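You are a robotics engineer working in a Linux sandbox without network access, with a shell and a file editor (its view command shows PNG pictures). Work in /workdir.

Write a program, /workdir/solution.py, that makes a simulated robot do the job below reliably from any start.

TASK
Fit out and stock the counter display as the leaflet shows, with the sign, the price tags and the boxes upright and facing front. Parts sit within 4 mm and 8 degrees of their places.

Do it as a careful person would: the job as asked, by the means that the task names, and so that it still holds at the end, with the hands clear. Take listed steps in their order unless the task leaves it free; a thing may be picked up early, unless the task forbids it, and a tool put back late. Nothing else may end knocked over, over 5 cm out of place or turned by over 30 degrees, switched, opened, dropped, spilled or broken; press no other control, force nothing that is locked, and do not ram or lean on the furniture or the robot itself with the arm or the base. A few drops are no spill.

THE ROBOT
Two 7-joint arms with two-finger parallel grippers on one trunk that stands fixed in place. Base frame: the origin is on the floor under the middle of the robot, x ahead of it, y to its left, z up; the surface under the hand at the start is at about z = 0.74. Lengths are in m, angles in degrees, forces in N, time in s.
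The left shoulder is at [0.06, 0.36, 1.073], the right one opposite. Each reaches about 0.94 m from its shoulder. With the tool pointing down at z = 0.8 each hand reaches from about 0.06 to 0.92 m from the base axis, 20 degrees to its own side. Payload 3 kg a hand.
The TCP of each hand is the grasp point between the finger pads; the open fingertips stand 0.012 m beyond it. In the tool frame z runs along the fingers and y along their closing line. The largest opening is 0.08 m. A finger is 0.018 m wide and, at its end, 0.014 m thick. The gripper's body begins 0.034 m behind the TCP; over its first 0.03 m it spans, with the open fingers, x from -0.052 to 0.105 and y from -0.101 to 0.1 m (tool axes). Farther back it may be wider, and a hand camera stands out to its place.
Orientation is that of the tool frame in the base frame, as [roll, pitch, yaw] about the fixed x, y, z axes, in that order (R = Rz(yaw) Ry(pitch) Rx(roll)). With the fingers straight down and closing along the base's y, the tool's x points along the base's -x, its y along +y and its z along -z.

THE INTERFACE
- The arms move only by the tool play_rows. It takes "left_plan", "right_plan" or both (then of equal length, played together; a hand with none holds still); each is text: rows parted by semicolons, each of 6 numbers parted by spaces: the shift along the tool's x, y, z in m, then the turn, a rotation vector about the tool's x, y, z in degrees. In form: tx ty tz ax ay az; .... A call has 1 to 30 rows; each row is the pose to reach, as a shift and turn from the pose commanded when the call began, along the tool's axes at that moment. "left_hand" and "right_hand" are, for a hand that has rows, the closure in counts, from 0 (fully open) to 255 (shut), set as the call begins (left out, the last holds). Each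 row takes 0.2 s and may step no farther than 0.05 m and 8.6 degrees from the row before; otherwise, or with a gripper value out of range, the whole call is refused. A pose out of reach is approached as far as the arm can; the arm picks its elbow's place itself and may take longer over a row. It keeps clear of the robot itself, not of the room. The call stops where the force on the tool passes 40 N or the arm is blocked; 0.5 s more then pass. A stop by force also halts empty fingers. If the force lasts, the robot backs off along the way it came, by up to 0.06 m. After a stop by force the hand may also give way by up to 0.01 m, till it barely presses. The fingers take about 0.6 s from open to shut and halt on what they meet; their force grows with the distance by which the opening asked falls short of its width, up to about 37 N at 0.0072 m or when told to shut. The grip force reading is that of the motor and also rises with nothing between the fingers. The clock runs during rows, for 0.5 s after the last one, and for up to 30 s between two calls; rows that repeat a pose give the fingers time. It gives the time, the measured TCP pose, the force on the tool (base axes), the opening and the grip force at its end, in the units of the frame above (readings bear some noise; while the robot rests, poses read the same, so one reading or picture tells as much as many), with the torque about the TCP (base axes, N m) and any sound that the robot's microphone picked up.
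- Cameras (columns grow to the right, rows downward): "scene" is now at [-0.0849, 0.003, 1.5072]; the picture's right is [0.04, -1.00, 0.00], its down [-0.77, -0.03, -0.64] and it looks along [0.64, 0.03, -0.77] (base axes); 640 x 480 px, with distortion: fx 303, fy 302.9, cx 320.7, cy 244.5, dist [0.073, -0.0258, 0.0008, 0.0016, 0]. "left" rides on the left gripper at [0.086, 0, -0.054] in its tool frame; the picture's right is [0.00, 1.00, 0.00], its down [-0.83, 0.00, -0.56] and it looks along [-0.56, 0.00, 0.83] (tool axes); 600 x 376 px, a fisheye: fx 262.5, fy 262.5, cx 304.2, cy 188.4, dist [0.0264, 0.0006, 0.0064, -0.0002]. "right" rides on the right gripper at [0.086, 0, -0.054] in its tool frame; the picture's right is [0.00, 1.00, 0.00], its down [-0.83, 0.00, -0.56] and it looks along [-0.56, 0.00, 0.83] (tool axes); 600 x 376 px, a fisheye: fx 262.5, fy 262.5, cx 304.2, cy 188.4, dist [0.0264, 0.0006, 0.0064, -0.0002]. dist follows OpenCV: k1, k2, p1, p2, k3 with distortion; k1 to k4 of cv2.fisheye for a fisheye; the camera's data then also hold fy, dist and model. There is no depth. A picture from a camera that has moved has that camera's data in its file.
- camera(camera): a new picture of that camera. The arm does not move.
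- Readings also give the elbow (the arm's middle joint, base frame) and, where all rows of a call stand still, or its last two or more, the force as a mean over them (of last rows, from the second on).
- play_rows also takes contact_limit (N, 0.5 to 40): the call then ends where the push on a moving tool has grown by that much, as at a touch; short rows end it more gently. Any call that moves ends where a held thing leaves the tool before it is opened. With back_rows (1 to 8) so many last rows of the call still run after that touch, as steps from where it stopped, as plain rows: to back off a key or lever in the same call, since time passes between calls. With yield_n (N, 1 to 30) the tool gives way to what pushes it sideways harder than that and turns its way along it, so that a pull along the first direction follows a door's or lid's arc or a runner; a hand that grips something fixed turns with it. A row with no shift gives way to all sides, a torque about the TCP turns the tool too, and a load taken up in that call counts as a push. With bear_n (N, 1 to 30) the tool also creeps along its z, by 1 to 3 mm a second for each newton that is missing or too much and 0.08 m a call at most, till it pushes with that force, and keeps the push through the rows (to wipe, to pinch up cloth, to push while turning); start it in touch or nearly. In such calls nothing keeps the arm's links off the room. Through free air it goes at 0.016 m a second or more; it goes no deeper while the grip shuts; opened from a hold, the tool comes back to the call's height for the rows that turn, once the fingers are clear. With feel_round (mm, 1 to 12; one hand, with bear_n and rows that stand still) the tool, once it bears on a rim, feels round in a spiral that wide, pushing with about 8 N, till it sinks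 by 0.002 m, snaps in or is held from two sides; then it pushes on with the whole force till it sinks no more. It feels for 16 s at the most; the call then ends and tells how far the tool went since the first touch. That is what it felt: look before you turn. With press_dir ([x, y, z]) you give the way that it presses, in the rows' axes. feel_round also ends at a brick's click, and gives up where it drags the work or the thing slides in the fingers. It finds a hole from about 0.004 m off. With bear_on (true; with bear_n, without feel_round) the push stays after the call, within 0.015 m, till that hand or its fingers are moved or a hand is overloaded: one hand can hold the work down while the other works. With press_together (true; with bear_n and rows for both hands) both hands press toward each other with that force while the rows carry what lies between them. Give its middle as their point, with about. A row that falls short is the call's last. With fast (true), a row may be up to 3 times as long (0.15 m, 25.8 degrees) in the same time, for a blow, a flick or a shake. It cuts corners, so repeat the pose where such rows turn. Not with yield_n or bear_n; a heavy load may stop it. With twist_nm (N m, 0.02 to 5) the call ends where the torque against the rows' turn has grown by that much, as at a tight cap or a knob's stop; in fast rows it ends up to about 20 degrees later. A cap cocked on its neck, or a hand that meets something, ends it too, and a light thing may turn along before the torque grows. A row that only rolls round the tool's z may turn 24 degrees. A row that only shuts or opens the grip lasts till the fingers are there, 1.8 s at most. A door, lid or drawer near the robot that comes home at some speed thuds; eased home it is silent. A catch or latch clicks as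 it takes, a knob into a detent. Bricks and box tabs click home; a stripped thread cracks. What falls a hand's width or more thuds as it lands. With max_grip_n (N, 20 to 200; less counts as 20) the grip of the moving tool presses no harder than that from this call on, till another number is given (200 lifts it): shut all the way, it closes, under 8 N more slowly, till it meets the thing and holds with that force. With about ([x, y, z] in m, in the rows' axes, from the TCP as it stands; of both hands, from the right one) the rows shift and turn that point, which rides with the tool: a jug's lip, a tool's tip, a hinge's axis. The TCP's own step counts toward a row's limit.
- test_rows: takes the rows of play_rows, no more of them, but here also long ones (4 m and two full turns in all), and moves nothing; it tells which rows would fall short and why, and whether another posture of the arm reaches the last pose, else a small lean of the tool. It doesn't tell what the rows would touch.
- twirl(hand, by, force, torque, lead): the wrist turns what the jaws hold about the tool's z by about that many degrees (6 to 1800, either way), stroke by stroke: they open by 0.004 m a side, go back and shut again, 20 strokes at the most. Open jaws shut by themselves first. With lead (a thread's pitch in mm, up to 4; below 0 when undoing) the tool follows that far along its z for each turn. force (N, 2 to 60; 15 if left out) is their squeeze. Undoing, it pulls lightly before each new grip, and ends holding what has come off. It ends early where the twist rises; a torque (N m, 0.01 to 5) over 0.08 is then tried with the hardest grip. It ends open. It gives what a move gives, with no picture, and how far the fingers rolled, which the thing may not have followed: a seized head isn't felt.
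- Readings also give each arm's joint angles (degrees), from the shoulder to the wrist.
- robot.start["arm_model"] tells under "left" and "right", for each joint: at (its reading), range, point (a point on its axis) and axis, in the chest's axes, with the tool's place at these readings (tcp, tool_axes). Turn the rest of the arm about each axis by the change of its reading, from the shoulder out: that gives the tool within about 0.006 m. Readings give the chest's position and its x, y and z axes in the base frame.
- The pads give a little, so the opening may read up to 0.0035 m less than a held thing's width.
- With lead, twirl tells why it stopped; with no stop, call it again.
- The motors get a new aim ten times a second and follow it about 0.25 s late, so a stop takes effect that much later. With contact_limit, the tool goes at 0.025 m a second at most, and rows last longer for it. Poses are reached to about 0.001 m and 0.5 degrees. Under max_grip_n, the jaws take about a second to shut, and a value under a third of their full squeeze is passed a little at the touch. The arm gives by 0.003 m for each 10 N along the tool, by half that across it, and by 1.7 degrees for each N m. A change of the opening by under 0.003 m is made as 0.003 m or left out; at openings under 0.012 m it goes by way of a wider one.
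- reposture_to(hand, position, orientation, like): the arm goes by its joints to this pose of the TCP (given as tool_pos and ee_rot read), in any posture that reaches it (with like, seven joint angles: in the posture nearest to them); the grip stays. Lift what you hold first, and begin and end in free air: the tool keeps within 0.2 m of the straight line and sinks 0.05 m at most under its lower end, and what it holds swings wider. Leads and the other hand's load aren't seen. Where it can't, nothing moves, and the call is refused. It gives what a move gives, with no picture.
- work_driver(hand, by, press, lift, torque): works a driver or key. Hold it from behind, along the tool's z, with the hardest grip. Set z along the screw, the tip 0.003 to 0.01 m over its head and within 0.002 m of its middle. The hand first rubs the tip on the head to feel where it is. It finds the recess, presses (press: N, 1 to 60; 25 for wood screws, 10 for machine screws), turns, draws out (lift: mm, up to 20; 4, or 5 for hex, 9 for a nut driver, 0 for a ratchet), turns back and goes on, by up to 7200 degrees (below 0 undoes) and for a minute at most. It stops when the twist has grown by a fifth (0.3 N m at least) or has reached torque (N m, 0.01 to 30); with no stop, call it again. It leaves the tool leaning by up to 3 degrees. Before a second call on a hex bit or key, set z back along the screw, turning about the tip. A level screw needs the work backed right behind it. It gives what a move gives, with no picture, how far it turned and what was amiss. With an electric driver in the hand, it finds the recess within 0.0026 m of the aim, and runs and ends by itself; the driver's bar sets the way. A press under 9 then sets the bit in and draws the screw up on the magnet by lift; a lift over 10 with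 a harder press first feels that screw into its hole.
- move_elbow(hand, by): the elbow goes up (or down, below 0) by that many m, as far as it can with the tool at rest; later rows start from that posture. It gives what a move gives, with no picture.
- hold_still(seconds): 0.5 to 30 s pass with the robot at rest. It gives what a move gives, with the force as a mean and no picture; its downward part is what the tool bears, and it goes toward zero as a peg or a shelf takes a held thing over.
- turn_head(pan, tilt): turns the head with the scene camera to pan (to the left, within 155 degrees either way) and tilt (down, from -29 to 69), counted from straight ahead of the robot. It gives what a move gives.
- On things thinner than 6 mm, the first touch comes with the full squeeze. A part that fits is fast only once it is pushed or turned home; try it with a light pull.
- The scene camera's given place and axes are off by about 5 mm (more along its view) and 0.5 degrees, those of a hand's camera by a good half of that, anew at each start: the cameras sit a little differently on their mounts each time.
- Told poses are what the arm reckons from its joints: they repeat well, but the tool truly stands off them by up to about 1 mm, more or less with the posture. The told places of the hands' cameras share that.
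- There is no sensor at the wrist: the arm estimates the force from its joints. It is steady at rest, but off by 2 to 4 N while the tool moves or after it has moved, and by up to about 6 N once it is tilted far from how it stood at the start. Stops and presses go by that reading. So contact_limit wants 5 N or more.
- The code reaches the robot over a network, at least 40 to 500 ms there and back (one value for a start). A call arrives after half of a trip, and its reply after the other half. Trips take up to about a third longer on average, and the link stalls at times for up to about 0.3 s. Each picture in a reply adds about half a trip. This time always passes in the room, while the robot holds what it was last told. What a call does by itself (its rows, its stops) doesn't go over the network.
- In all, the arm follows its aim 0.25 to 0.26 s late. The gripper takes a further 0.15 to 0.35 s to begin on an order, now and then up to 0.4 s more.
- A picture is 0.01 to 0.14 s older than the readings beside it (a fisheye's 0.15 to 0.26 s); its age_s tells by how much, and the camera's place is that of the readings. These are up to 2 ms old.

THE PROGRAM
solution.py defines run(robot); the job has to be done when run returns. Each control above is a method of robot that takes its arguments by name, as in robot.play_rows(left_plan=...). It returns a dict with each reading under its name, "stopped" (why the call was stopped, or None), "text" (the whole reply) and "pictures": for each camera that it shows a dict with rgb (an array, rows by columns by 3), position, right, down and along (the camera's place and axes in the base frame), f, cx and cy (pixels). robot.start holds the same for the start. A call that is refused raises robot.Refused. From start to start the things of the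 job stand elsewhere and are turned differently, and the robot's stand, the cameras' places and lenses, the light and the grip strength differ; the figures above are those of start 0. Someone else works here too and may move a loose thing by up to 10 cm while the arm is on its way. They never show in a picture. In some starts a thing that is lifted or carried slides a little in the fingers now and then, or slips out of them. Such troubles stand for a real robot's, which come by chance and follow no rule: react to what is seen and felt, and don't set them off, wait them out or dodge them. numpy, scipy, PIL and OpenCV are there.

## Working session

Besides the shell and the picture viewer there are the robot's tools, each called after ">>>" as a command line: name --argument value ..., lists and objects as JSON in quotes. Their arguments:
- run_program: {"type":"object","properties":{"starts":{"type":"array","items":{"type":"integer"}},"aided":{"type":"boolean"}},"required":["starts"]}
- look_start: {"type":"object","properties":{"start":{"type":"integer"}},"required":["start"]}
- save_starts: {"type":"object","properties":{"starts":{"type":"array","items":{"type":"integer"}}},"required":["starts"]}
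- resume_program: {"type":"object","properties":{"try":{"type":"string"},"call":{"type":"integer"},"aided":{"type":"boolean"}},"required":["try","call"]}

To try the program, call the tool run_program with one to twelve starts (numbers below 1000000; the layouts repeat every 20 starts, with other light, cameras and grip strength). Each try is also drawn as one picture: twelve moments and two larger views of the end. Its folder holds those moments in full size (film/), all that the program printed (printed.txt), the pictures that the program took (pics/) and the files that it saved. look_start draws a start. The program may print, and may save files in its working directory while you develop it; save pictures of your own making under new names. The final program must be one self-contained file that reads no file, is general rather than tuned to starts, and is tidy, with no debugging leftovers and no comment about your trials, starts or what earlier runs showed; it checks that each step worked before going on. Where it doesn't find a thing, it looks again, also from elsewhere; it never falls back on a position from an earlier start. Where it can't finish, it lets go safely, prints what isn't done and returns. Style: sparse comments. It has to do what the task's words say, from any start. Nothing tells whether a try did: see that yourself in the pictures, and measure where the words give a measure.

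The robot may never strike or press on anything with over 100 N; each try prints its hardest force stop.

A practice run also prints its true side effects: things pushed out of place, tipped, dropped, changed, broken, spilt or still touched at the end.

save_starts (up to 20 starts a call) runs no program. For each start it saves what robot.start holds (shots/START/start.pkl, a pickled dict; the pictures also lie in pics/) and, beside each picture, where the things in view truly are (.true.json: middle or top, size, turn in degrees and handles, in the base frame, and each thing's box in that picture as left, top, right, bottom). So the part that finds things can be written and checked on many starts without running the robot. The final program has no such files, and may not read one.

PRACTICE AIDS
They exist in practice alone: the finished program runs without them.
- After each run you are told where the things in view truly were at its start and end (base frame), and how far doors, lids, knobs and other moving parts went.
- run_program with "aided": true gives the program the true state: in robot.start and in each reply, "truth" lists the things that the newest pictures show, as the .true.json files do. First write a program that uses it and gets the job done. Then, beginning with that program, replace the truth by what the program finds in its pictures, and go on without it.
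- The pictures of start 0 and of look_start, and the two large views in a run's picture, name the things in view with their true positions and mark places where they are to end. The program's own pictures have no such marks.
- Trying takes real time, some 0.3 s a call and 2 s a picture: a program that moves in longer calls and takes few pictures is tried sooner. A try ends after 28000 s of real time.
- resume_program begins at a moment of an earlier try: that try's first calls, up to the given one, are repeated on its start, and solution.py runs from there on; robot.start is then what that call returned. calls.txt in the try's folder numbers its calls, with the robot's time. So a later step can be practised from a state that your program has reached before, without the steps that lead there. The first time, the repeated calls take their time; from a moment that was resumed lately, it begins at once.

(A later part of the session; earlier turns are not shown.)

>>> run_program --starts '[289,309,329,263,264,265,266,270,271,272,273,275]' --aided true

```text
start 289: the program ran to its end; ended at 1661 s after 734 calls; force stops 0; side effects: none; picture: runs/056_start289/film.png
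truly, at the start (base frame, m): counter display middle [0.631, 0.111, 0.797], turned -90.0 degrees; white price tag middle [0.367, 0.069, 0.779], turned -90.0 degrees; red price tag middle [0.368, 0.289, 0.779], turned -90.0 degrees; yellow price tag middle [0.367, -0.041, 0.779], turned -90.0 degrees; green price tag middle [0.368, 0.179, 0.779], turned -90.0 degrees; shelf divider middle [0.426, 0.299, 0.784], turned -90.0 degrees; shelf divider middle [0.425, -0.051, 0.784], turned -90.0 degrees; header sign middle [0.425, 0.124, 0.825], turned -90.0 degrees; mini cling film roll middle [0.463, 0.45, 0.767], turned 3.0 degrees; mini cling film roll middle [0.462, 0.538, 0.767], turned -1.0 degrees; mini cling film roll middle [0.46, 0.626, 0.767], turned 2.0 degrees; mini cling film box middle [0.689, 0.434, 0.766], turned 2.0 degrees; mini cling film box middle [0.687, 0.509, 0.766], turned 0.0 degrees; mini cling film box middle [0.686, 0.584, 0.766], turned 2.0 degrees; mini cling film box middle [0.685, 0.659, 0.766], turned 0.0 degrees; snack bag roll middle [0.499, -0.198, 0.767], turned -178.0 degrees
truly, at the end (base frame, m): counter display middle [0.631, 0.111, 0.797], turned -90.0 degrees; white price tag middle [0.485, 0.223, 0.777], turned -90.0 degrees; red price tag middle [0.485, -0.002, 0.777], turned -90.0 degrees; yellow price tag middle [0.633, 0.224, 0.838], turned -90.0 degrees; green price tag middle [0.633, -0.001, 0.838], turned -90.0 degrees; shelf divider middle [0.705, 0.111, 0.859], turned 0.0 degrees; shelf divider middle [0.558, 0.112, 0.798], turned 180.0 degrees; header sign middle [0.778, 0.11, 0.9], turned -90.0 degrees; mini cling film roll middle [0.526, 0.222, 0.787], turned -90.0 degrees; mini cling film roll middle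 [0.557, 0.223, 0.82], turned -90.0 degrees; mini cling film roll middle [0.589, 0.224, 0.787], turned -90.0 degrees; mini cling film box middle [0.675, 0.225, 0.892], turned -90.0 degrees; mini cling film box middle [0.675, 0.222, 0.847], turned -90.0 degrees; mini cling film box middle [0.736, 0.223, 0.892], turned -90.0 degrees; mini cling film box middle [0.736, 0.224, 0.847], turned -90.0 degrees; snack bag roll middle [0.589, -0.001, 0.787], turned -90.0 degrees
red roll, back: there is no free way
The display is fitted out and stocked.

start 309: the program ran to its end; ended at 1677 s after 739 calls; force stops 0; side effects: none; picture: runs/056_start309/film.png
truly, at the start (base frame, m): counter display middle [0.631, 0.111, 0.797], turned -90.0 degrees; white price tag middle [0.367, 0.069, 0.779], turned -90.0 degrees; red price tag middle [0.368, 0.289, 0.779], turned -90.0 degrees; yellow price tag middle [0.367, -0.041, 0.779], turned -90.0 degrees; green price tag middle [0.368, 0.179, 0.779], turned -90.0 degrees; shelf divider middle [0.426, 0.298, 0.784], turned -90.0 degrees; shelf divider middle [0.425, -0.052, 0.784], turned -90.0 degrees; header sign middle [0.425, 0.123, 0.825], turned -90.0 degrees; mini cling film roll middle [0.464, 0.45, 0.767], turned 3.0 degrees; mini cling film roll middle [0.462, 0.538, 0.767], turned -1.0 degrees; mini cling film roll middle [0.46, 0.626, 0.767], turned 2.0 degrees; mini cling film box middle [0.689, 0.433, 0.766], turned 2.0 degrees; mini cling film box middle [0.688, 0.508, 0.766], turned 0.0 degrees; mini cling film box middle [0.686, 0.583, 0.766], turned 2.0 degrees; mini cling film box middle [0.685, 0.658, 0.766], turned 0.0 degrees; snack bag roll middle [0.499, -0.198, 0.767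], turned -178.0 degrees
truly, at the end (base frame, m): counter display middle [0.631, 0.111, 0.797], turned -90.0 degrees; white price tag middle [0.485, 0.224, 0.777], turned -90.0 degrees; red price tag middle [0.485, -0.002, 0.777], turned -90.0 degrees; yellow price tag middle [0.633, 0.224, 0.838], turned -90.0 degrees; green price tag middle [0.632, -0.002, 0.838], turned -90.0 degrees; shelf divider middle [0.706, 0.11, 0.859], turned 180.0 degrees; shelf divider middle [0.557, 0.111, 0.798], turned 180.0 degrees; header sign middle [0.778, 0.11, 0.9], turned -90.0 degrees; mini cling film roll middle [0.526, 0.223, 0.787], turned 90.0 degrees; mini cling film roll middle [0.558, 0.224, 0.82], turned -90.0 degrees; mini cling film roll middle [0.589, 0.225, 0.787], turned -90.0 degrees; mini cling film box middle [0.676, 0.224, 0.892], turned -90.0 degrees; mini cling film box middle [0.674, 0.225, 0.847], turned -90.0 degrees; mini cling film box middle [0.736, 0.223, 0.892], turned -90.0 degrees; snack bag roll middle [0.589, -0.002, 0.787], turned -90.0 degrees; snack bag roll middle [0.557, -0.002, 0.82], turned 90.0 degrees
green tag: stopped in row 8 (right hand): the held thing left the tool; the commanded pose is now the measured one
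The display is fitted out and stocked.

start 329: the program ran to its end; ended at 1443 s after 700 calls; force stops 0; side effects: none; picture: runs/056_start329/film.png
truly, at the start (base frame, m): counter display middle [0.631, 0.111, 0.797], turned -90.0 degrees; white price tag middle [0.367, 0.069, 0.779], turned -90.0 degrees; red price tag middle [0.368, 0.289, 0.779], turned -90.0 degrees; yellow price tag middle [0.367, -0.041, 0.779], turned -90.0 degrees; green price tag middle [0.368, 0.179, 0.779], turned -90.0 degrees; shelf divider middle [0.426, 0.299, 0.784], turned -90.0 degrees; shelf divider middle [0.425, -0.051, 0.784], turned -90.0 degrees; header sign middle [0.425, 0.124, 0.825], turned -90.0 degrees; mini cling film roll middle [0.463, 0.45, 0.767], turned 3.0 degrees; mini cling film roll middle [0.462, 0.538, 0.767], turned -1.0 degrees; mini cling film roll middle [0.46, 0.626, 0.767], turned 2.0 degrees; mini cling film box middle [0.689, 0.434, 0.766], turned 2.0 degrees; mini cling film box middle [0.687, 0.509, 0.766], turned 0.0 degrees; mini cling film box middle [0.686, 0.584, 0.766], turned 2.0 degrees; mini cling film box middle [0.685, 0.659, 0.766], turned 0.0 degrees; snack bag roll middle [0.499, -0.198, 0.767], turned -178.0 degrees
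truly, at the end (base frame, m): counter display middle [0.631, 0.111, 0.797], turned -90.0 degrees; white price tag middle [0.484, 0.224, 0.777], turned -90.0 degrees; red price tag middle [0.485, -0.001, 0.777], turned -90.0 degrees; yellow price tag middle [0.633, 0.224, 0.838], turned -90.0 degrees; green price tag middle [0.633, -0.002, 0.838], turned -90.0 degrees; shelf divider middle [0.706, 0.111, 0.859], turned -180.0 degrees; shelf divider middle [0.558, 0.111, 0.798], turned 180.0 degrees; header sign middle [0.779, 0.11, 0.9], turned -90.0 degrees; mini cling film roll middle [0.557, 0.224, 0.82], turned -90.0 degrees; mini cling film roll middle [0.526, 0.224, 0.787], turned -90.0 degrees; mini cling film roll middle [0.589, 0.224, 0.787], turned -90.0 degrees; mini cling film box middle [0.674, 0.224, 0.892], turned -90.0 degrees; mini cling film box middle [0.674, 0.223, 0.847], turned -90.0 degrees; mini cling film box middle [0.736, 0.223, 0.892], turned -90.0 degrees; snack bag roll middle [0.589, -0.001, 0.787], turned -90.0 degrees; snack bag roll middle [0.557, -0.001, 0.821], turned 90.0 degrees
The display is fitted out and stocked.

start 263: the program ran to its end; ended at 1339 s after 683 calls; force stops 0; side effects: none; picture: runs/056_start263/film.png
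truly, at the start (base frame, m): counter display middle [0.675, 0.076, 0.797], turned -90.0 degrees; white price tag middle [0.371, 0.005, 0.779], turned -94.0 degrees; red price tag middle [0.385, 0.224, 0.779], turned -94.0 degrees; yellow price tag middle [0.364, -0.105, 0.779], turned -94.0 degrees; green price tag middle [0.378, 0.115, 0.779], turned -94.0 degrees; shelf divider middle [0.444, 0.231, 0.784], turned -94.0 degrees; shelf divider middle [0.421, -0.119, 0.784], turned -94.0 degrees; header sign middle [0.432, 0.056, 0.825], turned -94.0 degrees; mini cling film roll middle [0.47, 0.404, 0.767], turned 6.0 degrees; mini cling film roll middle [0.465, 0.492, 0.767], turned 2.0 degrees; mini cling film roll middle [0.459, 0.58, 0.767], turned 5.0 degrees; mini cling film box middle [0.696, 0.398, 0.766], turned 5.0 degrees; mini cling film box middle [0.691, 0.473, 0.766], turned 3.0 degrees; mini cling film box middle [0.687, 0.548, 0.766], turned 4.0 degrees; mini cling film box middle [0.682, 0.623, 0.766], turned 2.0 degrees; snack bag roll middle [0.529, -0.272, 0.767], turned -178.0 degrees
truly, at the end (base frame, m): counter display middle [0.675, 0.076, 0.797], turned -90.0 degrees; white price tag middle [0.529, 0.188, 0.777], turned -90.0 degrees; red price tag middle [0.53, -0.037, 0.777], turned -90.0 degrees; yellow price tag middle [0.677, 0.189, 0.838], turned -90.0 degrees; green price tag middle [0.678, -0.036, 0.838], turned -89.0 degrees; shelf divider middle [0.749, 0.076, 0.859], turned 0.0 degrees; shelf divider middle [0.602, 0.076, 0.798], turned -180.0 degrees; header sign middle [0.822, 0.076, 0.9], turned -90.0 degrees; mini cling film roll middle [0.601, 0.189, 0.82], turned 90.0 degrees; mini cling film roll middle [0.633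, 0.188, 0.787], turned -90.0 degrees; mini cling film roll middle [0.57, 0.189, 0.787], turned -90.0 degrees; mini cling film box middle [0.72, 0.188, 0.892], turned -90.0 degrees; mini cling film box middle [0.719, 0.188, 0.847], turned -90.0 degrees; mini cling film box middle [0.781, 0.189, 0.892], turned -90.0 degrees; mini cling film box middle [0.781, 0.189, 0.847], turned -90.0 degrees; snack bag roll middle [0.57, -0.036, 0.787], turned -90.0 degrees
The display is fitted out and stocked.

start 264: the program ran to its end; ended at 1396 s after 702 calls; force stops 0; side effects: none; picture: runs/056_start264/film.png
truly, at the start (base frame, m): counter display middle [0.58, 0.059, 0.797], turned -90.0 degrees; white price tag middle [0.314, 0.021, 0.779], turned -88.0 degrees; red price tag middle [0.305, 0.241, 0.779], turned -88.0 degrees; yellow price tag middle [0.319, -0.089, 0.779], turned -88.0 degrees; green price tag middle [0.31, 0.131, 0.779], turned -88.0 degrees; shelf divider middle [0.363, 0.254, 0.784], turned -88.0 degrees; shelf divider middle [0.377, -0.096, 0.784], turned -88.0 degrees; header sign middle [0.37, 0.079, 0.825], turned -88.0 degrees; mini cling film roll middle [0.41, 0.409, 0.767], turned 4.0 degrees; mini cling film roll middle [0.407, 0.497, 0.767], turned 0.0 degrees; mini cling film roll middle [0.404, 0.585, 0.767], turned 3.0 degrees; mini cling film box middle [0.636, 0.397, 0.766], turned 3.0 degrees; mini cling film box middle [0.633, 0.472, 0.766], turned 1.0 degrees; mini cling film box middle [0.631, 0.547, 0.766], turned 3.0 degrees; mini cling film box middle [0.628, 0.622, 0.766], turned 1.0 degrees; snack bag roll middle [0.4, -0.257, 0.767], turned -177.0 degrees
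truly, at the end (base frame, m): counter display middle [0.58, 0.059, 0.797], turned -90.0 degrees; white price tag middle [0.432, 0.171, 0.777], turned -90.0 degrees; red price tag middle [0.434, -0.055, 0.777], turned -90.0 degrees; yellow price tag middle [0.581, 0.172, 0.838], turned -89.0 degrees; green price tag middle [0.582, -0.053, 0.838], turned -90.0 degrees; shelf divider middle [0.507, 0.059, 0.798], turned 1.0 degrees; shelf divider middle [0.655, 0.06, 0.859], turned -180.0 degrees; header sign middle [0.727, 0.059, 0.9], turned -90.0 degrees; mini cling film roll middle [0.537, 0.172, 0.787], turned 90.0 degrees; mini cling film roll middle [0.474, 0.168, 0.787], turned 90.0 degrees; mini cling film roll middle [0.506, 0.171, 0.82], turned -90.0 degrees; mini cling film box middle [0.624, 0.172, 0.892], turned -89.0 degrees; mini cling film box middle [0.623, 0.172, 0.847], turned -90.0 degrees; mini cling film box middle [0.685, 0.171, 0.892], turned -89.0 degrees; snack bag roll middle [0.539, -0.054, 0.787], turned 90.0 degrees; snack bag roll middle [0.475, -0.054, 0.787], turned 90.0 degrees
The display is fitted out and stocked.

start 265: the program ran to its end; ended at 1352 s after 681 calls; force stops 0; side effects: none; picture: runs/056_start265/film.png
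truly, at the start (base frame, m): counter display middle [0.578, 0.053, 0.797], turned -91.0 degrees; white price tag middle [0.316, -0.004, 0.779], turned -88.0 degrees; red price tag middle [0.309, 0.216, 0.779], turned -88.0 degrees; yellow price tag middle [0.319, -0.114, 0.779], turned -88.0 degrees; green price tag middle [0.312, 0.106, 0.779], turned -88.0 degrees; shelf divider middle [0.367, 0.227, 0.784], turned -88.0 degrees; shelf divider middle [0.378, -0.122, 0.784], turned -88.0 degrees; header sign middle [0.372, 0.053, 0.825], turned -88.0 degrees; mini cling film roll middle [0.414, 0.41, 0.767], turned 0.0 degrees; mini cling film roll middle [0.417, 0.498, 0.767], turned -4.0 degrees; mini cling film roll middle [0.42, 0.585, 0.767], turned -1.0 degrees; mini cling film box middle [0.639, 0.382, 0.766], turned -1.0 degrees; mini cling film box middle [0.641, 0.457, 0.766], turned -3.0 degrees; mini cling film box middle [0.644, 0.532, 0.766], turned -1.0 degrees; mini cling film box middle [0.646, 0.607, 0.766], turned -3.0 degrees; snack bag roll middle [0.452, -0.284, 0.767], turned -178.0 degrees
truly, at the end (base frame, m): counter display middle [0.577, 0.054, 0.797], turned -91.0 degrees; white price tag middle [0.434, 0.17, 0.777], turned -91.0 degrees; red price tag middle [0.428, -0.054, 0.777], turned -92.0 degrees; yellow price tag middle [0.582, 0.166, 0.838], turned -92.0 degrees; green price tag middle [0.576, -0.058, 0.838], turned -91.0 degrees; shelf divider middle [0.504, 0.056, 0.798], turned -2.0 degrees; shelf divider middle [0.651, 0.052, 0.859], turned 179.0 degrees; header sign middle [0.724, 0.049, 0.9], turned -92.0 degrees; mini cling film roll middle [0.475, 0.17, 0.787], turned 89.0 degrees; mini cling film roll middle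 [0.506, 0.168, 0.821], turned -91.0 degrees; mini cling film roll middle [0.538, 0.167, 0.787], turned -91.0 degrees; mini cling film box middle [0.622, 0.165, 0.892], turned -92.0 degrees; mini cling film box middle [0.623, 0.165, 0.847], turned -91.0 degrees; mini cling film box middle [0.685, 0.162, 0.892], turned -92.0 degrees; snack bag roll middle [0.533, -0.057, 0.787], turned -91.0 degrees; snack bag roll middle [0.469, -0.056, 0.787], turned 89.0 degrees
The display is fitted out and stocked.

start 266: the program ran to its end; ended at 1421 s after 677 calls; force stops 0; side effects: none; picture: runs/056_start266/film.png
truly, at the start (base frame, m): counter display middle [0.584, 0.145, 0.797], turned -91.0 degrees; white price tag middle [0.314, 0.073, 0.779], turned -90.0 degrees; red price tag middle [0.314, 0.293, 0.779], turned -90.0 degrees; yellow price tag middle [0.314, -0.037, 0.779], turned -90.0 degrees; green price tag middle [0.314, 0.183, 0.779], turned -90.0 degrees; shelf divider middle [0.372, 0.303, 0.784], turned -90.0 degrees; shelf divider middle [0.372, -0.047, 0.784], turned -90.0 degrees; header sign middle [0.372, 0.128, 0.825], turned -90.0 degrees; mini cling film roll middle [0.412, 0.467, 0.767], turned 0.0 degrees; mini cling film roll middle [0.415, 0.555, 0.767], turned -4.0 degrees; mini cling film roll middle [0.417, 0.643, 0.767], turned -1.0 degrees; mini cling film box middle [0.637, 0.44, 0.766], turned -1.0 degrees; mini cling film box middle [0.639, 0.515, 0.766], turned -3.0 degrees; mini cling film box middle [0.641, 0.59, 0.766], turned -1.0 degrees; mini cling film box middle [0.643, 0.665, 0.766], turned -3.0 degrees; snack bag roll middle [0.428, -0.205, 0.767], turned 178.0 degrees
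truly, at the end (base frame, m): counter display middle [0.584, 0.145, 0.797], turned -91.0 degrees; white price tag middle [0.439, 0.259, 0.777], turned -91.0 degrees; red price tag middle [0.437, 0.034, 0.777], turned -90.0 degrees; yellow price tag middle [0.587, 0.257, 0.838], turned -91.0 degrees; green price tag middle [0.585, 0.032, 0.838], turned -91.0 degrees; shelf divider middle [0.511, 0.145, 0.798], turned 0.0 degrees; shelf divider middle [0.659, 0.144, 0.859], turned 180.0 degrees; header sign middle [0.732, 0.142, 0.9], turned -91.0 degrees; mini cling film roll middle [0.512, 0.257, 0.82], turned -91.0 degrees; mini cling film roll middle [0.48, 0.258, 0.787], turned -91.0 degrees; mini cling film roll middle [0.544, 0.257, 0.787], turned -91.0 degrees; mini cling film box middle [0.63, 0.258, 0.892], turned -90.0 degrees; mini cling film box middle [0.628, 0.256, 0.847], turned -90.0 degrees; mini cling film box middle [0.691, 0.256, 0.892], turned -91.0 degrees; mini cling film box middle [0.69, 0.257, 0.847], turned -90.0 degrees; snack bag roll middle [0.542, 0.033, 0.787], turned 89.0 degrees
The display is fitted out and stocked.

start 270: the program ran to its end; ended at 1603 s after 699 calls; force stops 0; side effects: none; picture: runs/056_start270/film.png
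truly, at the start (base frame, m): counter display middle [0.613, 0.019, 0.797], turned -93.0 degrees; white price tag middle [0.327, -0.029, 0.779], turned -90.0 degrees; red price tag middle [0.329, 0.191, 0.779], turned -90.0 degrees; yellow price tag middle [0.327, -0.139, 0.779], turned -90.0 degrees; green price tag middle [0.328, 0.081, 0.779], turned -90.0 degrees; shelf divider middle [0.387, 0.201, 0.784], turned -90.0 degrees; shelf divider middle [0.385, -0.149, 0.784], turned -90.0 degrees; header sign middle [0.386, 0.026, 0.825], turned -90.0 degrees; mini cling film roll middle [0.4, 0.379, 0.767], turned 0.0 degrees; mini cling film roll middle [0.403, 0.467, 0.767], turned -4.0 degrees; mini cling film roll middle [0.407, 0.555, 0.767], turned -1.0 degrees; mini cling film box middle [0.624, 0.351, 0.766], turned -1.0 degrees; mini cling film box middle [0.627, 0.426, 0.766], turned -3.0 degrees; mini cling film box middle [0.63, 0.501, 0.766], turned -2.0 degrees; mini cling film box middle [0.632, 0.576, 0.766], turned -4.0 degrees; snack bag roll middle [0.5, -0.33, 0.767], turned -177.0 degrees
truly, at the end (base frame, m): counter display middle [0.613, 0.019, 0.797], turned -93.0 degrees; white price tag middle [0.472, 0.139, 0.777], turned -93.0 degrees; red price tag middle [0.461, -0.087, 0.777], turned -93.0 degrees; yellow price tag middle [0.62, 0.131, 0.838], turned -93.0 degrees; green price tag middle [0.609, -0.094, 0.838], turned -92.0 degrees; shelf divider middle [0.54, 0.022, 0.798], turned -3.0 degrees; shelf divider middle [0.687, 0.016, 0.859], turned 177.0 degrees; header sign middle [0.761, 0.011, 0.9], turned -93.0 degrees; mini cling film roll middle [0.577, 0.134, 0.787], turned 87.0 degrees; mini cling film roll middle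 [0.545, 0.133, 0.82], turned -93.0 degrees; mini cling film roll middle [0.513, 0.135, 0.787], turned -93.0 degrees; mini cling film box middle [0.723, 0.125, 0.892], turned -93.0 degrees; mini cling film box middle [0.662, 0.128, 0.892], turned -93.0 degrees; mini cling film box middle [0.664, 0.128, 0.847], turned -92.0 degrees; snack bag roll middle [0.566, -0.091, 0.787], turned -93.0 degrees; snack bag roll middle [0.534, -0.089, 0.82], turned -93.0 degrees
The display is fitted out and stocked.

start 271: the program ran to its end; ended at 1508 s after 687 calls; force stops 0; side effects: none; picture: runs/056_start271/film.png
truly, at the start (base frame, m): counter display middle [0.632, 0.096, 0.797], turned -91.0 degrees; white price tag middle [0.373, 0.02, 0.779], turned -90.0 degrees; red price tag middle [0.373, 0.24, 0.779], turned -90.0 degrees; yellow price tag middle [0.373, -0.09, 0.779], turned -90.0 degrees; green price tag middle [0.373, 0.13, 0.779], turned -90.0 degrees; shelf divider middle [0.431, 0.25, 0.784], turned -90.0 degrees; shelf divider middle [0.431, -0.1, 0.784], turned -90.0 degrees; header sign middle [0.431, 0.075, 0.825], turned -90.0 degrees; mini cling film roll middle [0.469, 0.413, 0.767], turned 1.0 degrees; mini cling film roll middle [0.471, 0.501, 0.767], turned -3.0 degrees; mini cling film roll middle [0.473, 0.588, 0.767], turned 0.0 degrees; mini cling film box middle [0.694, 0.387, 0.766], turned 0.0 degrees; mini cling film box middle [0.695, 0.462, 0.766], turned -2.0 degrees; mini cling film box middle [0.697, 0.537, 0.766], turned -1.0 degrees; mini cling film box middle [0.699, 0.612, 0.766], turned -3.0 degrees; snack bag roll middle [0.464, -0.256, 0.767], turned -178.0 degrees
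truly, at the end (base frame, m): counter display middle [0.632, 0.096, 0.797], turned -91.0 degrees; white price tag middle [0.488, 0.211, 0.777], turned -91.0 degrees; red price tag middle [0.483, -0.014, 0.777], turned -91.0 degrees; yellow price tag middle [0.636, 0.209, 0.838], turned -91.0 degrees; green price tag middle [0.631, -0.016, 0.838], turned -91.0 degrees; shelf divider middle [0.559, 0.097, 0.798], turned -1.0 degrees; shelf divider middle [0.707, 0.094, 0.859], turned 179.0 degrees; header sign middle [0.779, 0.092, 0.9], turned -91.0 degrees; mini cling film roll middle [0.593, 0.209, 0.787], turned -91.0 degrees; mini cling film roll middle [0.561, 0.21, 0.82], turned -91.0 degrees; mini cling film roll middle [0.529, 0.21, 0.787], turned -91.0 degrees; mini cling film box middle [0.678, 0.207, 0.892], turned -92.0 degrees; mini cling film box middle [0.679, 0.206, 0.847], turned -92.0 degrees; mini cling film box middle [0.74, 0.204, 0.892], turned -91.0 degrees; mini cling film box middle [0.74, 0.205, 0.847], turned -91.0 degrees; snack bag roll middle [0.587, -0.016, 0.787], turned -91.0 degrees
The display is fitted out and stocked.

start 272: the program ran to its end; ended at 1563 s after 702 calls; force stops 0; side effects: none; picture: runs/056_start272/film.png
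truly, at the start (base frame, m): counter display middle [0.65, 0.175, 0.797], turned -87.0 degrees; white price tag middle [0.358, 0.076, 0.779], turned -90.0 degrees; red price tag middle [0.359, 0.296, 0.779], turned -90.0 degrees; yellow price tag middle [0.358, -0.034, 0.779], turned -90.0 degrees; green price tag middle [0.358, 0.186, 0.779], turned -90.0 degrees; shelf divider middle [0.417, 0.306, 0.784], turned -90.0 degrees; shelf divider middle [0.416, -0.044, 0.784], turned -90.0 degrees; header sign middle [0.416, 0.131, 0.825], turned -90.0 degrees; mini cling film roll middle [0.473, 0.517, 0.767], turned 5.0 degrees; mini cling film roll middle [0.468, 0.605, 0.767], turned 1.0 degrees; mini cling film roll middle [0.464, 0.693, 0.767], turned 4.0 degrees; mini cling film box middle [0.698, 0.508, 0.766], turned 4.0 degrees; mini cling film box middle [0.695, 0.583, 0.766], turned 2.0 degrees; mini cling film box middle [0.691, 0.658, 0.766], turned 3.0 degrees; mini cling film box middle [0.687, 0.733, 0.766], turned 1.0 degrees; snack bag roll middle [0.583, -0.155, 0.767], turned -178.0 degrees
truly, at the end (base frame, m): counter display middle [0.65, 0.175, 0.797], turned -87.0 degrees; white price tag middle [0.497, 0.28, 0.777], turned -87.0 degrees; red price tag middle [0.51, 0.054, 0.777], turned -87.0 degrees; yellow price tag middle [0.645, 0.288, 0.838], turned -87.0 degrees; green price tag middle [0.658, 0.063, 0.838], turned -87.0 degrees; shelf divider middle [0.724, 0.179, 0.859], turned 3.0 degrees; shelf divider middle [0.576, 0.171, 0.798], turned -177.0 degrees; header sign middle [0.797, 0.183, 0.9], turned -87.0 degrees; mini cling film roll middle [0.602, 0.284, 0.787], turned -87.0 degrees; mini cling film roll middle [0.57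, 0.284, 0.82], turned -87.0 degrees; mini cling film roll middle [0.539, 0.281, 0.787], turned -86.0 degrees; mini cling film box middle [0.688, 0.29, 0.892], turned -87.0 degrees; mini cling film box middle [0.688, 0.29, 0.847], turned -87.0 degrees; mini cling film box middle [0.749, 0.293, 0.892], turned -87.0 degrees; snack bag roll middle [0.583, 0.059, 0.82], turned -87.0 degrees; snack bag roll middle [0.551, 0.058, 0.787], turned -87.0 degrees
The display is fitted out and stocked.

start 273: the program ran to its end; ended at 1538 s after 690 calls; force stops 0; side effects: none; picture: runs/056_start273/film.png
truly, at the start (base frame, m): counter display middle [0.599, 0.038, 0.797], turned -87.0 degrees; white price tag middle [0.298, -0.023, 0.779], turned -90.0 degrees; red price tag middle [0.297, 0.197, 0.779], turned -90.0 degrees; yellow price tag middle [0.298, -0.133, 0.779], turned -90.0 degrees; green price tag middle [0.297, 0.087, 0.779], turned -90.0 degrees; shelf divider middle [0.355, 0.207, 0.784], turned -90.0 degrees; shelf divider middle [0.356, -0.143, 0.784], turned -90.0 degrees; header sign middle [0.356, 0.032, 0.825], turned -90.0 degrees; mini cling film roll middle [0.408, 0.356, 0.767], turned 1.0 degrees; mini cling film roll middle [0.409, 0.444, 0.767], turned -3.0 degrees; mini cling film roll middle [0.41, 0.532, 0.767], turned 0.0 degrees; mini cling film box middle [0.633, 0.333, 0.766], turned 0.0 degrees; mini cling film box middle [0.634, 0.408, 0.766], turned -2.0 degrees; mini cling film box middle [0.635, 0.483, 0.766], turned 0.0 degrees; mini cling film box middle [0.635, 0.558, 0.766], turned -2.0 degrees; snack bag roll middle [0.445, -0.329, 0.767], turned -175.0 degrees
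truly, at the end (base frame, m): counter display middle [0.599, 0.038, 0.797], turned -87.0 degrees; white price tag middle [0.448, 0.143, 0.777], turned -87.0 degrees; red price tag middle [0.459, -0.081, 0.777], turned -87.0 degrees; yellow price tag middle [0.595, 0.151, 0.838], turned -87.0 degrees; green price tag middle [0.606, -0.074, 0.838], turned -87.0 degrees; shelf divider middle [0.526, 0.034, 0.798], turned 3.0 degrees; shelf divider middle [0.674, 0.042, 0.859], turned -177.0 degrees; header sign middle [0.746, 0.045, 0.9], turned -87.0 degrees; mini cling film roll middle [0.489, 0.146, 0.787], turned 93.0 degrees; mini cling film roll middle [0.52, 0.147, 0.821], turned -87.0 degrees; mini cling film roll middle [0.552, 0.149, 0.787], turned -87.0 degrees; mini cling film box middle [0.637, 0.153, 0.892], turned -87.0 degrees; mini cling film box middle [0.638, 0.154, 0.847], turned -87.0 degrees; mini cling film box middle [0.699, 0.155, 0.892], turned -87.0 degrees; snack bag roll middle [0.563, -0.076, 0.787], turned 93.0 degrees; snack bag roll middle [0.5, -0.079, 0.787], turned 93.0 degrees
The display is fitted out and stocked.

start 275: the program ran to its end; ended at 1300 s after 675 calls; force stops 0; side effects: none; picture: runs/056_start275/film.png
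truly, at the start (base frame, m): counter display middle [0.587, 0.098, 0.797], turned -91.0 degrees; white price tag middle [0.314, 0.066, 0.779], turned -90.0 degrees; red price tag middle [0.316, 0.286, 0.779], turned -90.0 degrees; yellow price tag middle [0.314, -0.044, 0.779], turned -90.0 degrees; green price tag middle [0.315, 0.176, 0.779], turned -90.0 degrees; shelf divider middle [0.374, 0.296, 0.784], turned -90.0 degrees; shelf divider middle [0.372, -0.054, 0.784], turned -90.0 degrees; header sign middle [0.373, 0.121, 0.825], turned -90.0 degrees; mini cling film roll middle [0.424, 0.457, 0.767], turned 0.0 degrees; mini cling film roll middle [0.427, 0.545, 0.767], turned -4.0 degrees; mini cling film roll middle [0.43, 0.633, 0.767], turned -1.0 degrees; mini cling film box middle [0.648, 0.428, 0.766], turned -1.0 degrees; mini cling film box middle [0.651, 0.503, 0.766], turned -3.0 degrees; mini cling film box middle [0.654, 0.578, 0.766], turned -2.0 degrees; mini cling film box middle [0.656, 0.653, 0.766], turned -4.0 degrees; snack bag roll middle [0.41, -0.22, 0.767], turned -176.0 degrees
truly, at the end (base frame, m): counter display middle [0.587, 0.098, 0.797], turned -91.0 degrees; white price tag middle [0.443, 0.214, 0.777], turned -91.0 degrees; red price tag middle [0.438, -0.011, 0.777], turned -91.0 degrees; yellow price tag middle [0.591, 0.21, 0.838], turned -91.0 degrees; green price tag middle [0.586, -0.014, 0.838], turned -91.0 degrees; shelf divider middle [0.514, 0.099, 0.798], turned -1.0 degrees; shelf divider middle [0.661, 0.097, 0.859], turned 179.0 degrees; header sign middle [0.734, 0.094, 0.9], turned -91.0 degrees; mini cling film roll middle [0.516, 0.213, 0.821], turned -91.0 degrees; mini cling film roll middle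 [0.484, 0.213, 0.787], turned -91.0 degrees; mini cling film roll middle [0.547, 0.213, 0.787], turned -91.0 degrees; mini cling film box middle [0.633, 0.21, 0.892], turned -91.0 degrees; mini cling film box middle [0.634, 0.21, 0.847], turned -91.0 degrees; mini cling film box middle [0.694, 0.208, 0.892], turned -91.0 degrees; mini cling film box middle [0.695, 0.209, 0.847], turned -92.0 degrees; snack bag roll middle [0.511, -0.012, 0.82], turned 89.0 degrees
The display is fitted out and stocked.
```

```bash
cd /workdir && grep FINAL runs/056_*/log.txt | cut -c1-330; python3 dev/anom.py '056_*' | grep -v ' scan ' | grep -v 'down p' | grep -v ORIENT | grep -E '^==|note|hunt|shown|again' | cut -c1-200
```

```text
runs/056_start263/log.txt:FINAL 2 unseen; red roll, front [-1.0 -1.4 0.4]; top box, front [0.7 1.5 0.3]
runs/056_start264/log.txt:FINAL 2 unseen; silver roll, front [2.9 -1.2 0.1]; white tag [-0.4 -1.6 -0.9]
runs/056_start265/log.txt:FINAL 2 unseen; top box, back [1.9 -0.2 0.1]; top box, front [0.4 -1.8 0.1]
runs/056_start266/log.txt:FINAL 2 unseen; sign [1.6 0.7 1.1]; box, front [1.1 -1.1 0.2]
runs/056_start270/log.txt:FINAL 2 unseen; box, front [1.2 1.7 0.2]; silver roll, top [1.9 -0.2 -0.7]
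runs/056_start271/log.txt:FINAL 2 unseen; top box, back [2.2 0.1 0.3]; box, front [1.5 0.6 0.3]
runs/056_start272/log.txt:FINAL 2 unseen; red roll, front [-1.4 -1.5 0.5]; white tag [-1.2 -1.0 -0.5]
runs/056_start273/log.txt:FINAL 2 unseen; box, front [-1.3 0.9 0.2]; sign [0.7 -0.1 1.1]
runs/056_start275/log.txt:FINAL 2 unseen; silver roll, back [-1.6 -0.3 0.3]; sign [0.9 -0.2 1.1]
runs/056_start289/log.txt:FINAL 2 unseen; silver roll, front [1.4 -0.8 0.3]; sign [1.1 -0.3 1.1]
runs/056_start309/log.txt:FINAL 2 unseen; box, front [-1.5 -1.0 0.2]; sign [1.1 -0.3 1.1]
runs/056_start329/log.txt:FINAL 2 unseen; sign [0.9 0.7 1.1]; white tag [-0.4 -1.4 -0.7]
== 056_start263
== 056_start264
  note p125 #633 off [2.8 -0.8 0.4 0.0 -0.1 -0.2] true[1.6 -0.5 0.1] y-0 t45
== 056_start265
== 056_start266
  note p49 #250 off [-0.8 -4.2 -0.5 -0.0 -0.0 -0.3] true[-0.2 -0.4 -0.7] y-0 t3
== 056_start270
  note p31 #153 off [1.1 3.5 0.4 -0.0 0.0 -0.2] true[0.8 2.1 1.1] y-0 t1
  note p140 #678 off [1.6 -2.3 -0.1 -0.0 -0.4 -0.3] true[1.3 -2.5 0.2] y-0 t0
  note p140 #678 STRAIGHTEN [0.0 2.3 0.0 0.0 0.0 0.3]
  note p142 #694 off [-0.9 -2.7 -0.0 0.0 -0.1 0.1]
== 056_start271
== 056_start272
== 056_start273
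== 056_start275
== 056_start289
  note p106 #524 CARRY <run_path>.Setback: there is no free way
  note p107 #534 SETBACK there is no free way
== 056_start309
  note p39 #192 CARRY <run_path>.Setback: stopped in row 8 (right hand): the held thing left the tool
  shown p49 #248 sup1.00 [-0.2 0.6 -1.0 0.5 0.1 -0.2] e1.00 true[0.8 1.3 0.2] y-0 t50 th-50 n111
  shown p50 #250 sup0.84 [-0.0 -0.4 -0.0 -0.7 -0.1 0.3] e0.05 true[0.6 2.4 0.3] y1 t2 th-1 n96
  shown p51 #256 sup0.97 [-0.0 1.9 0.1 3.6 -0.0 0.3] e0.67 true[0.5 0.9 0.1] y1 t4 th4 n95
== 056_start329
  shown p30 #145 sup1.00 [1.7 0.1 -18.4 0.0 -0.2 -0.0] e1.00 true[-1.9 -0.5 -0.1] y0 t0 th-0 n149
  note p35 #170 off [1.6 2.5 0.7 -0.0 0.2 0.0] true[1.1 0.7 1.1] y0 t1
  note p107 #504 off [-2.9 0.8 0.0 -0.0 -0.1 -0.0]
  note p146 #692 off [-2.8 -0.0 0.1 0.0 0.1 -0.6]
```

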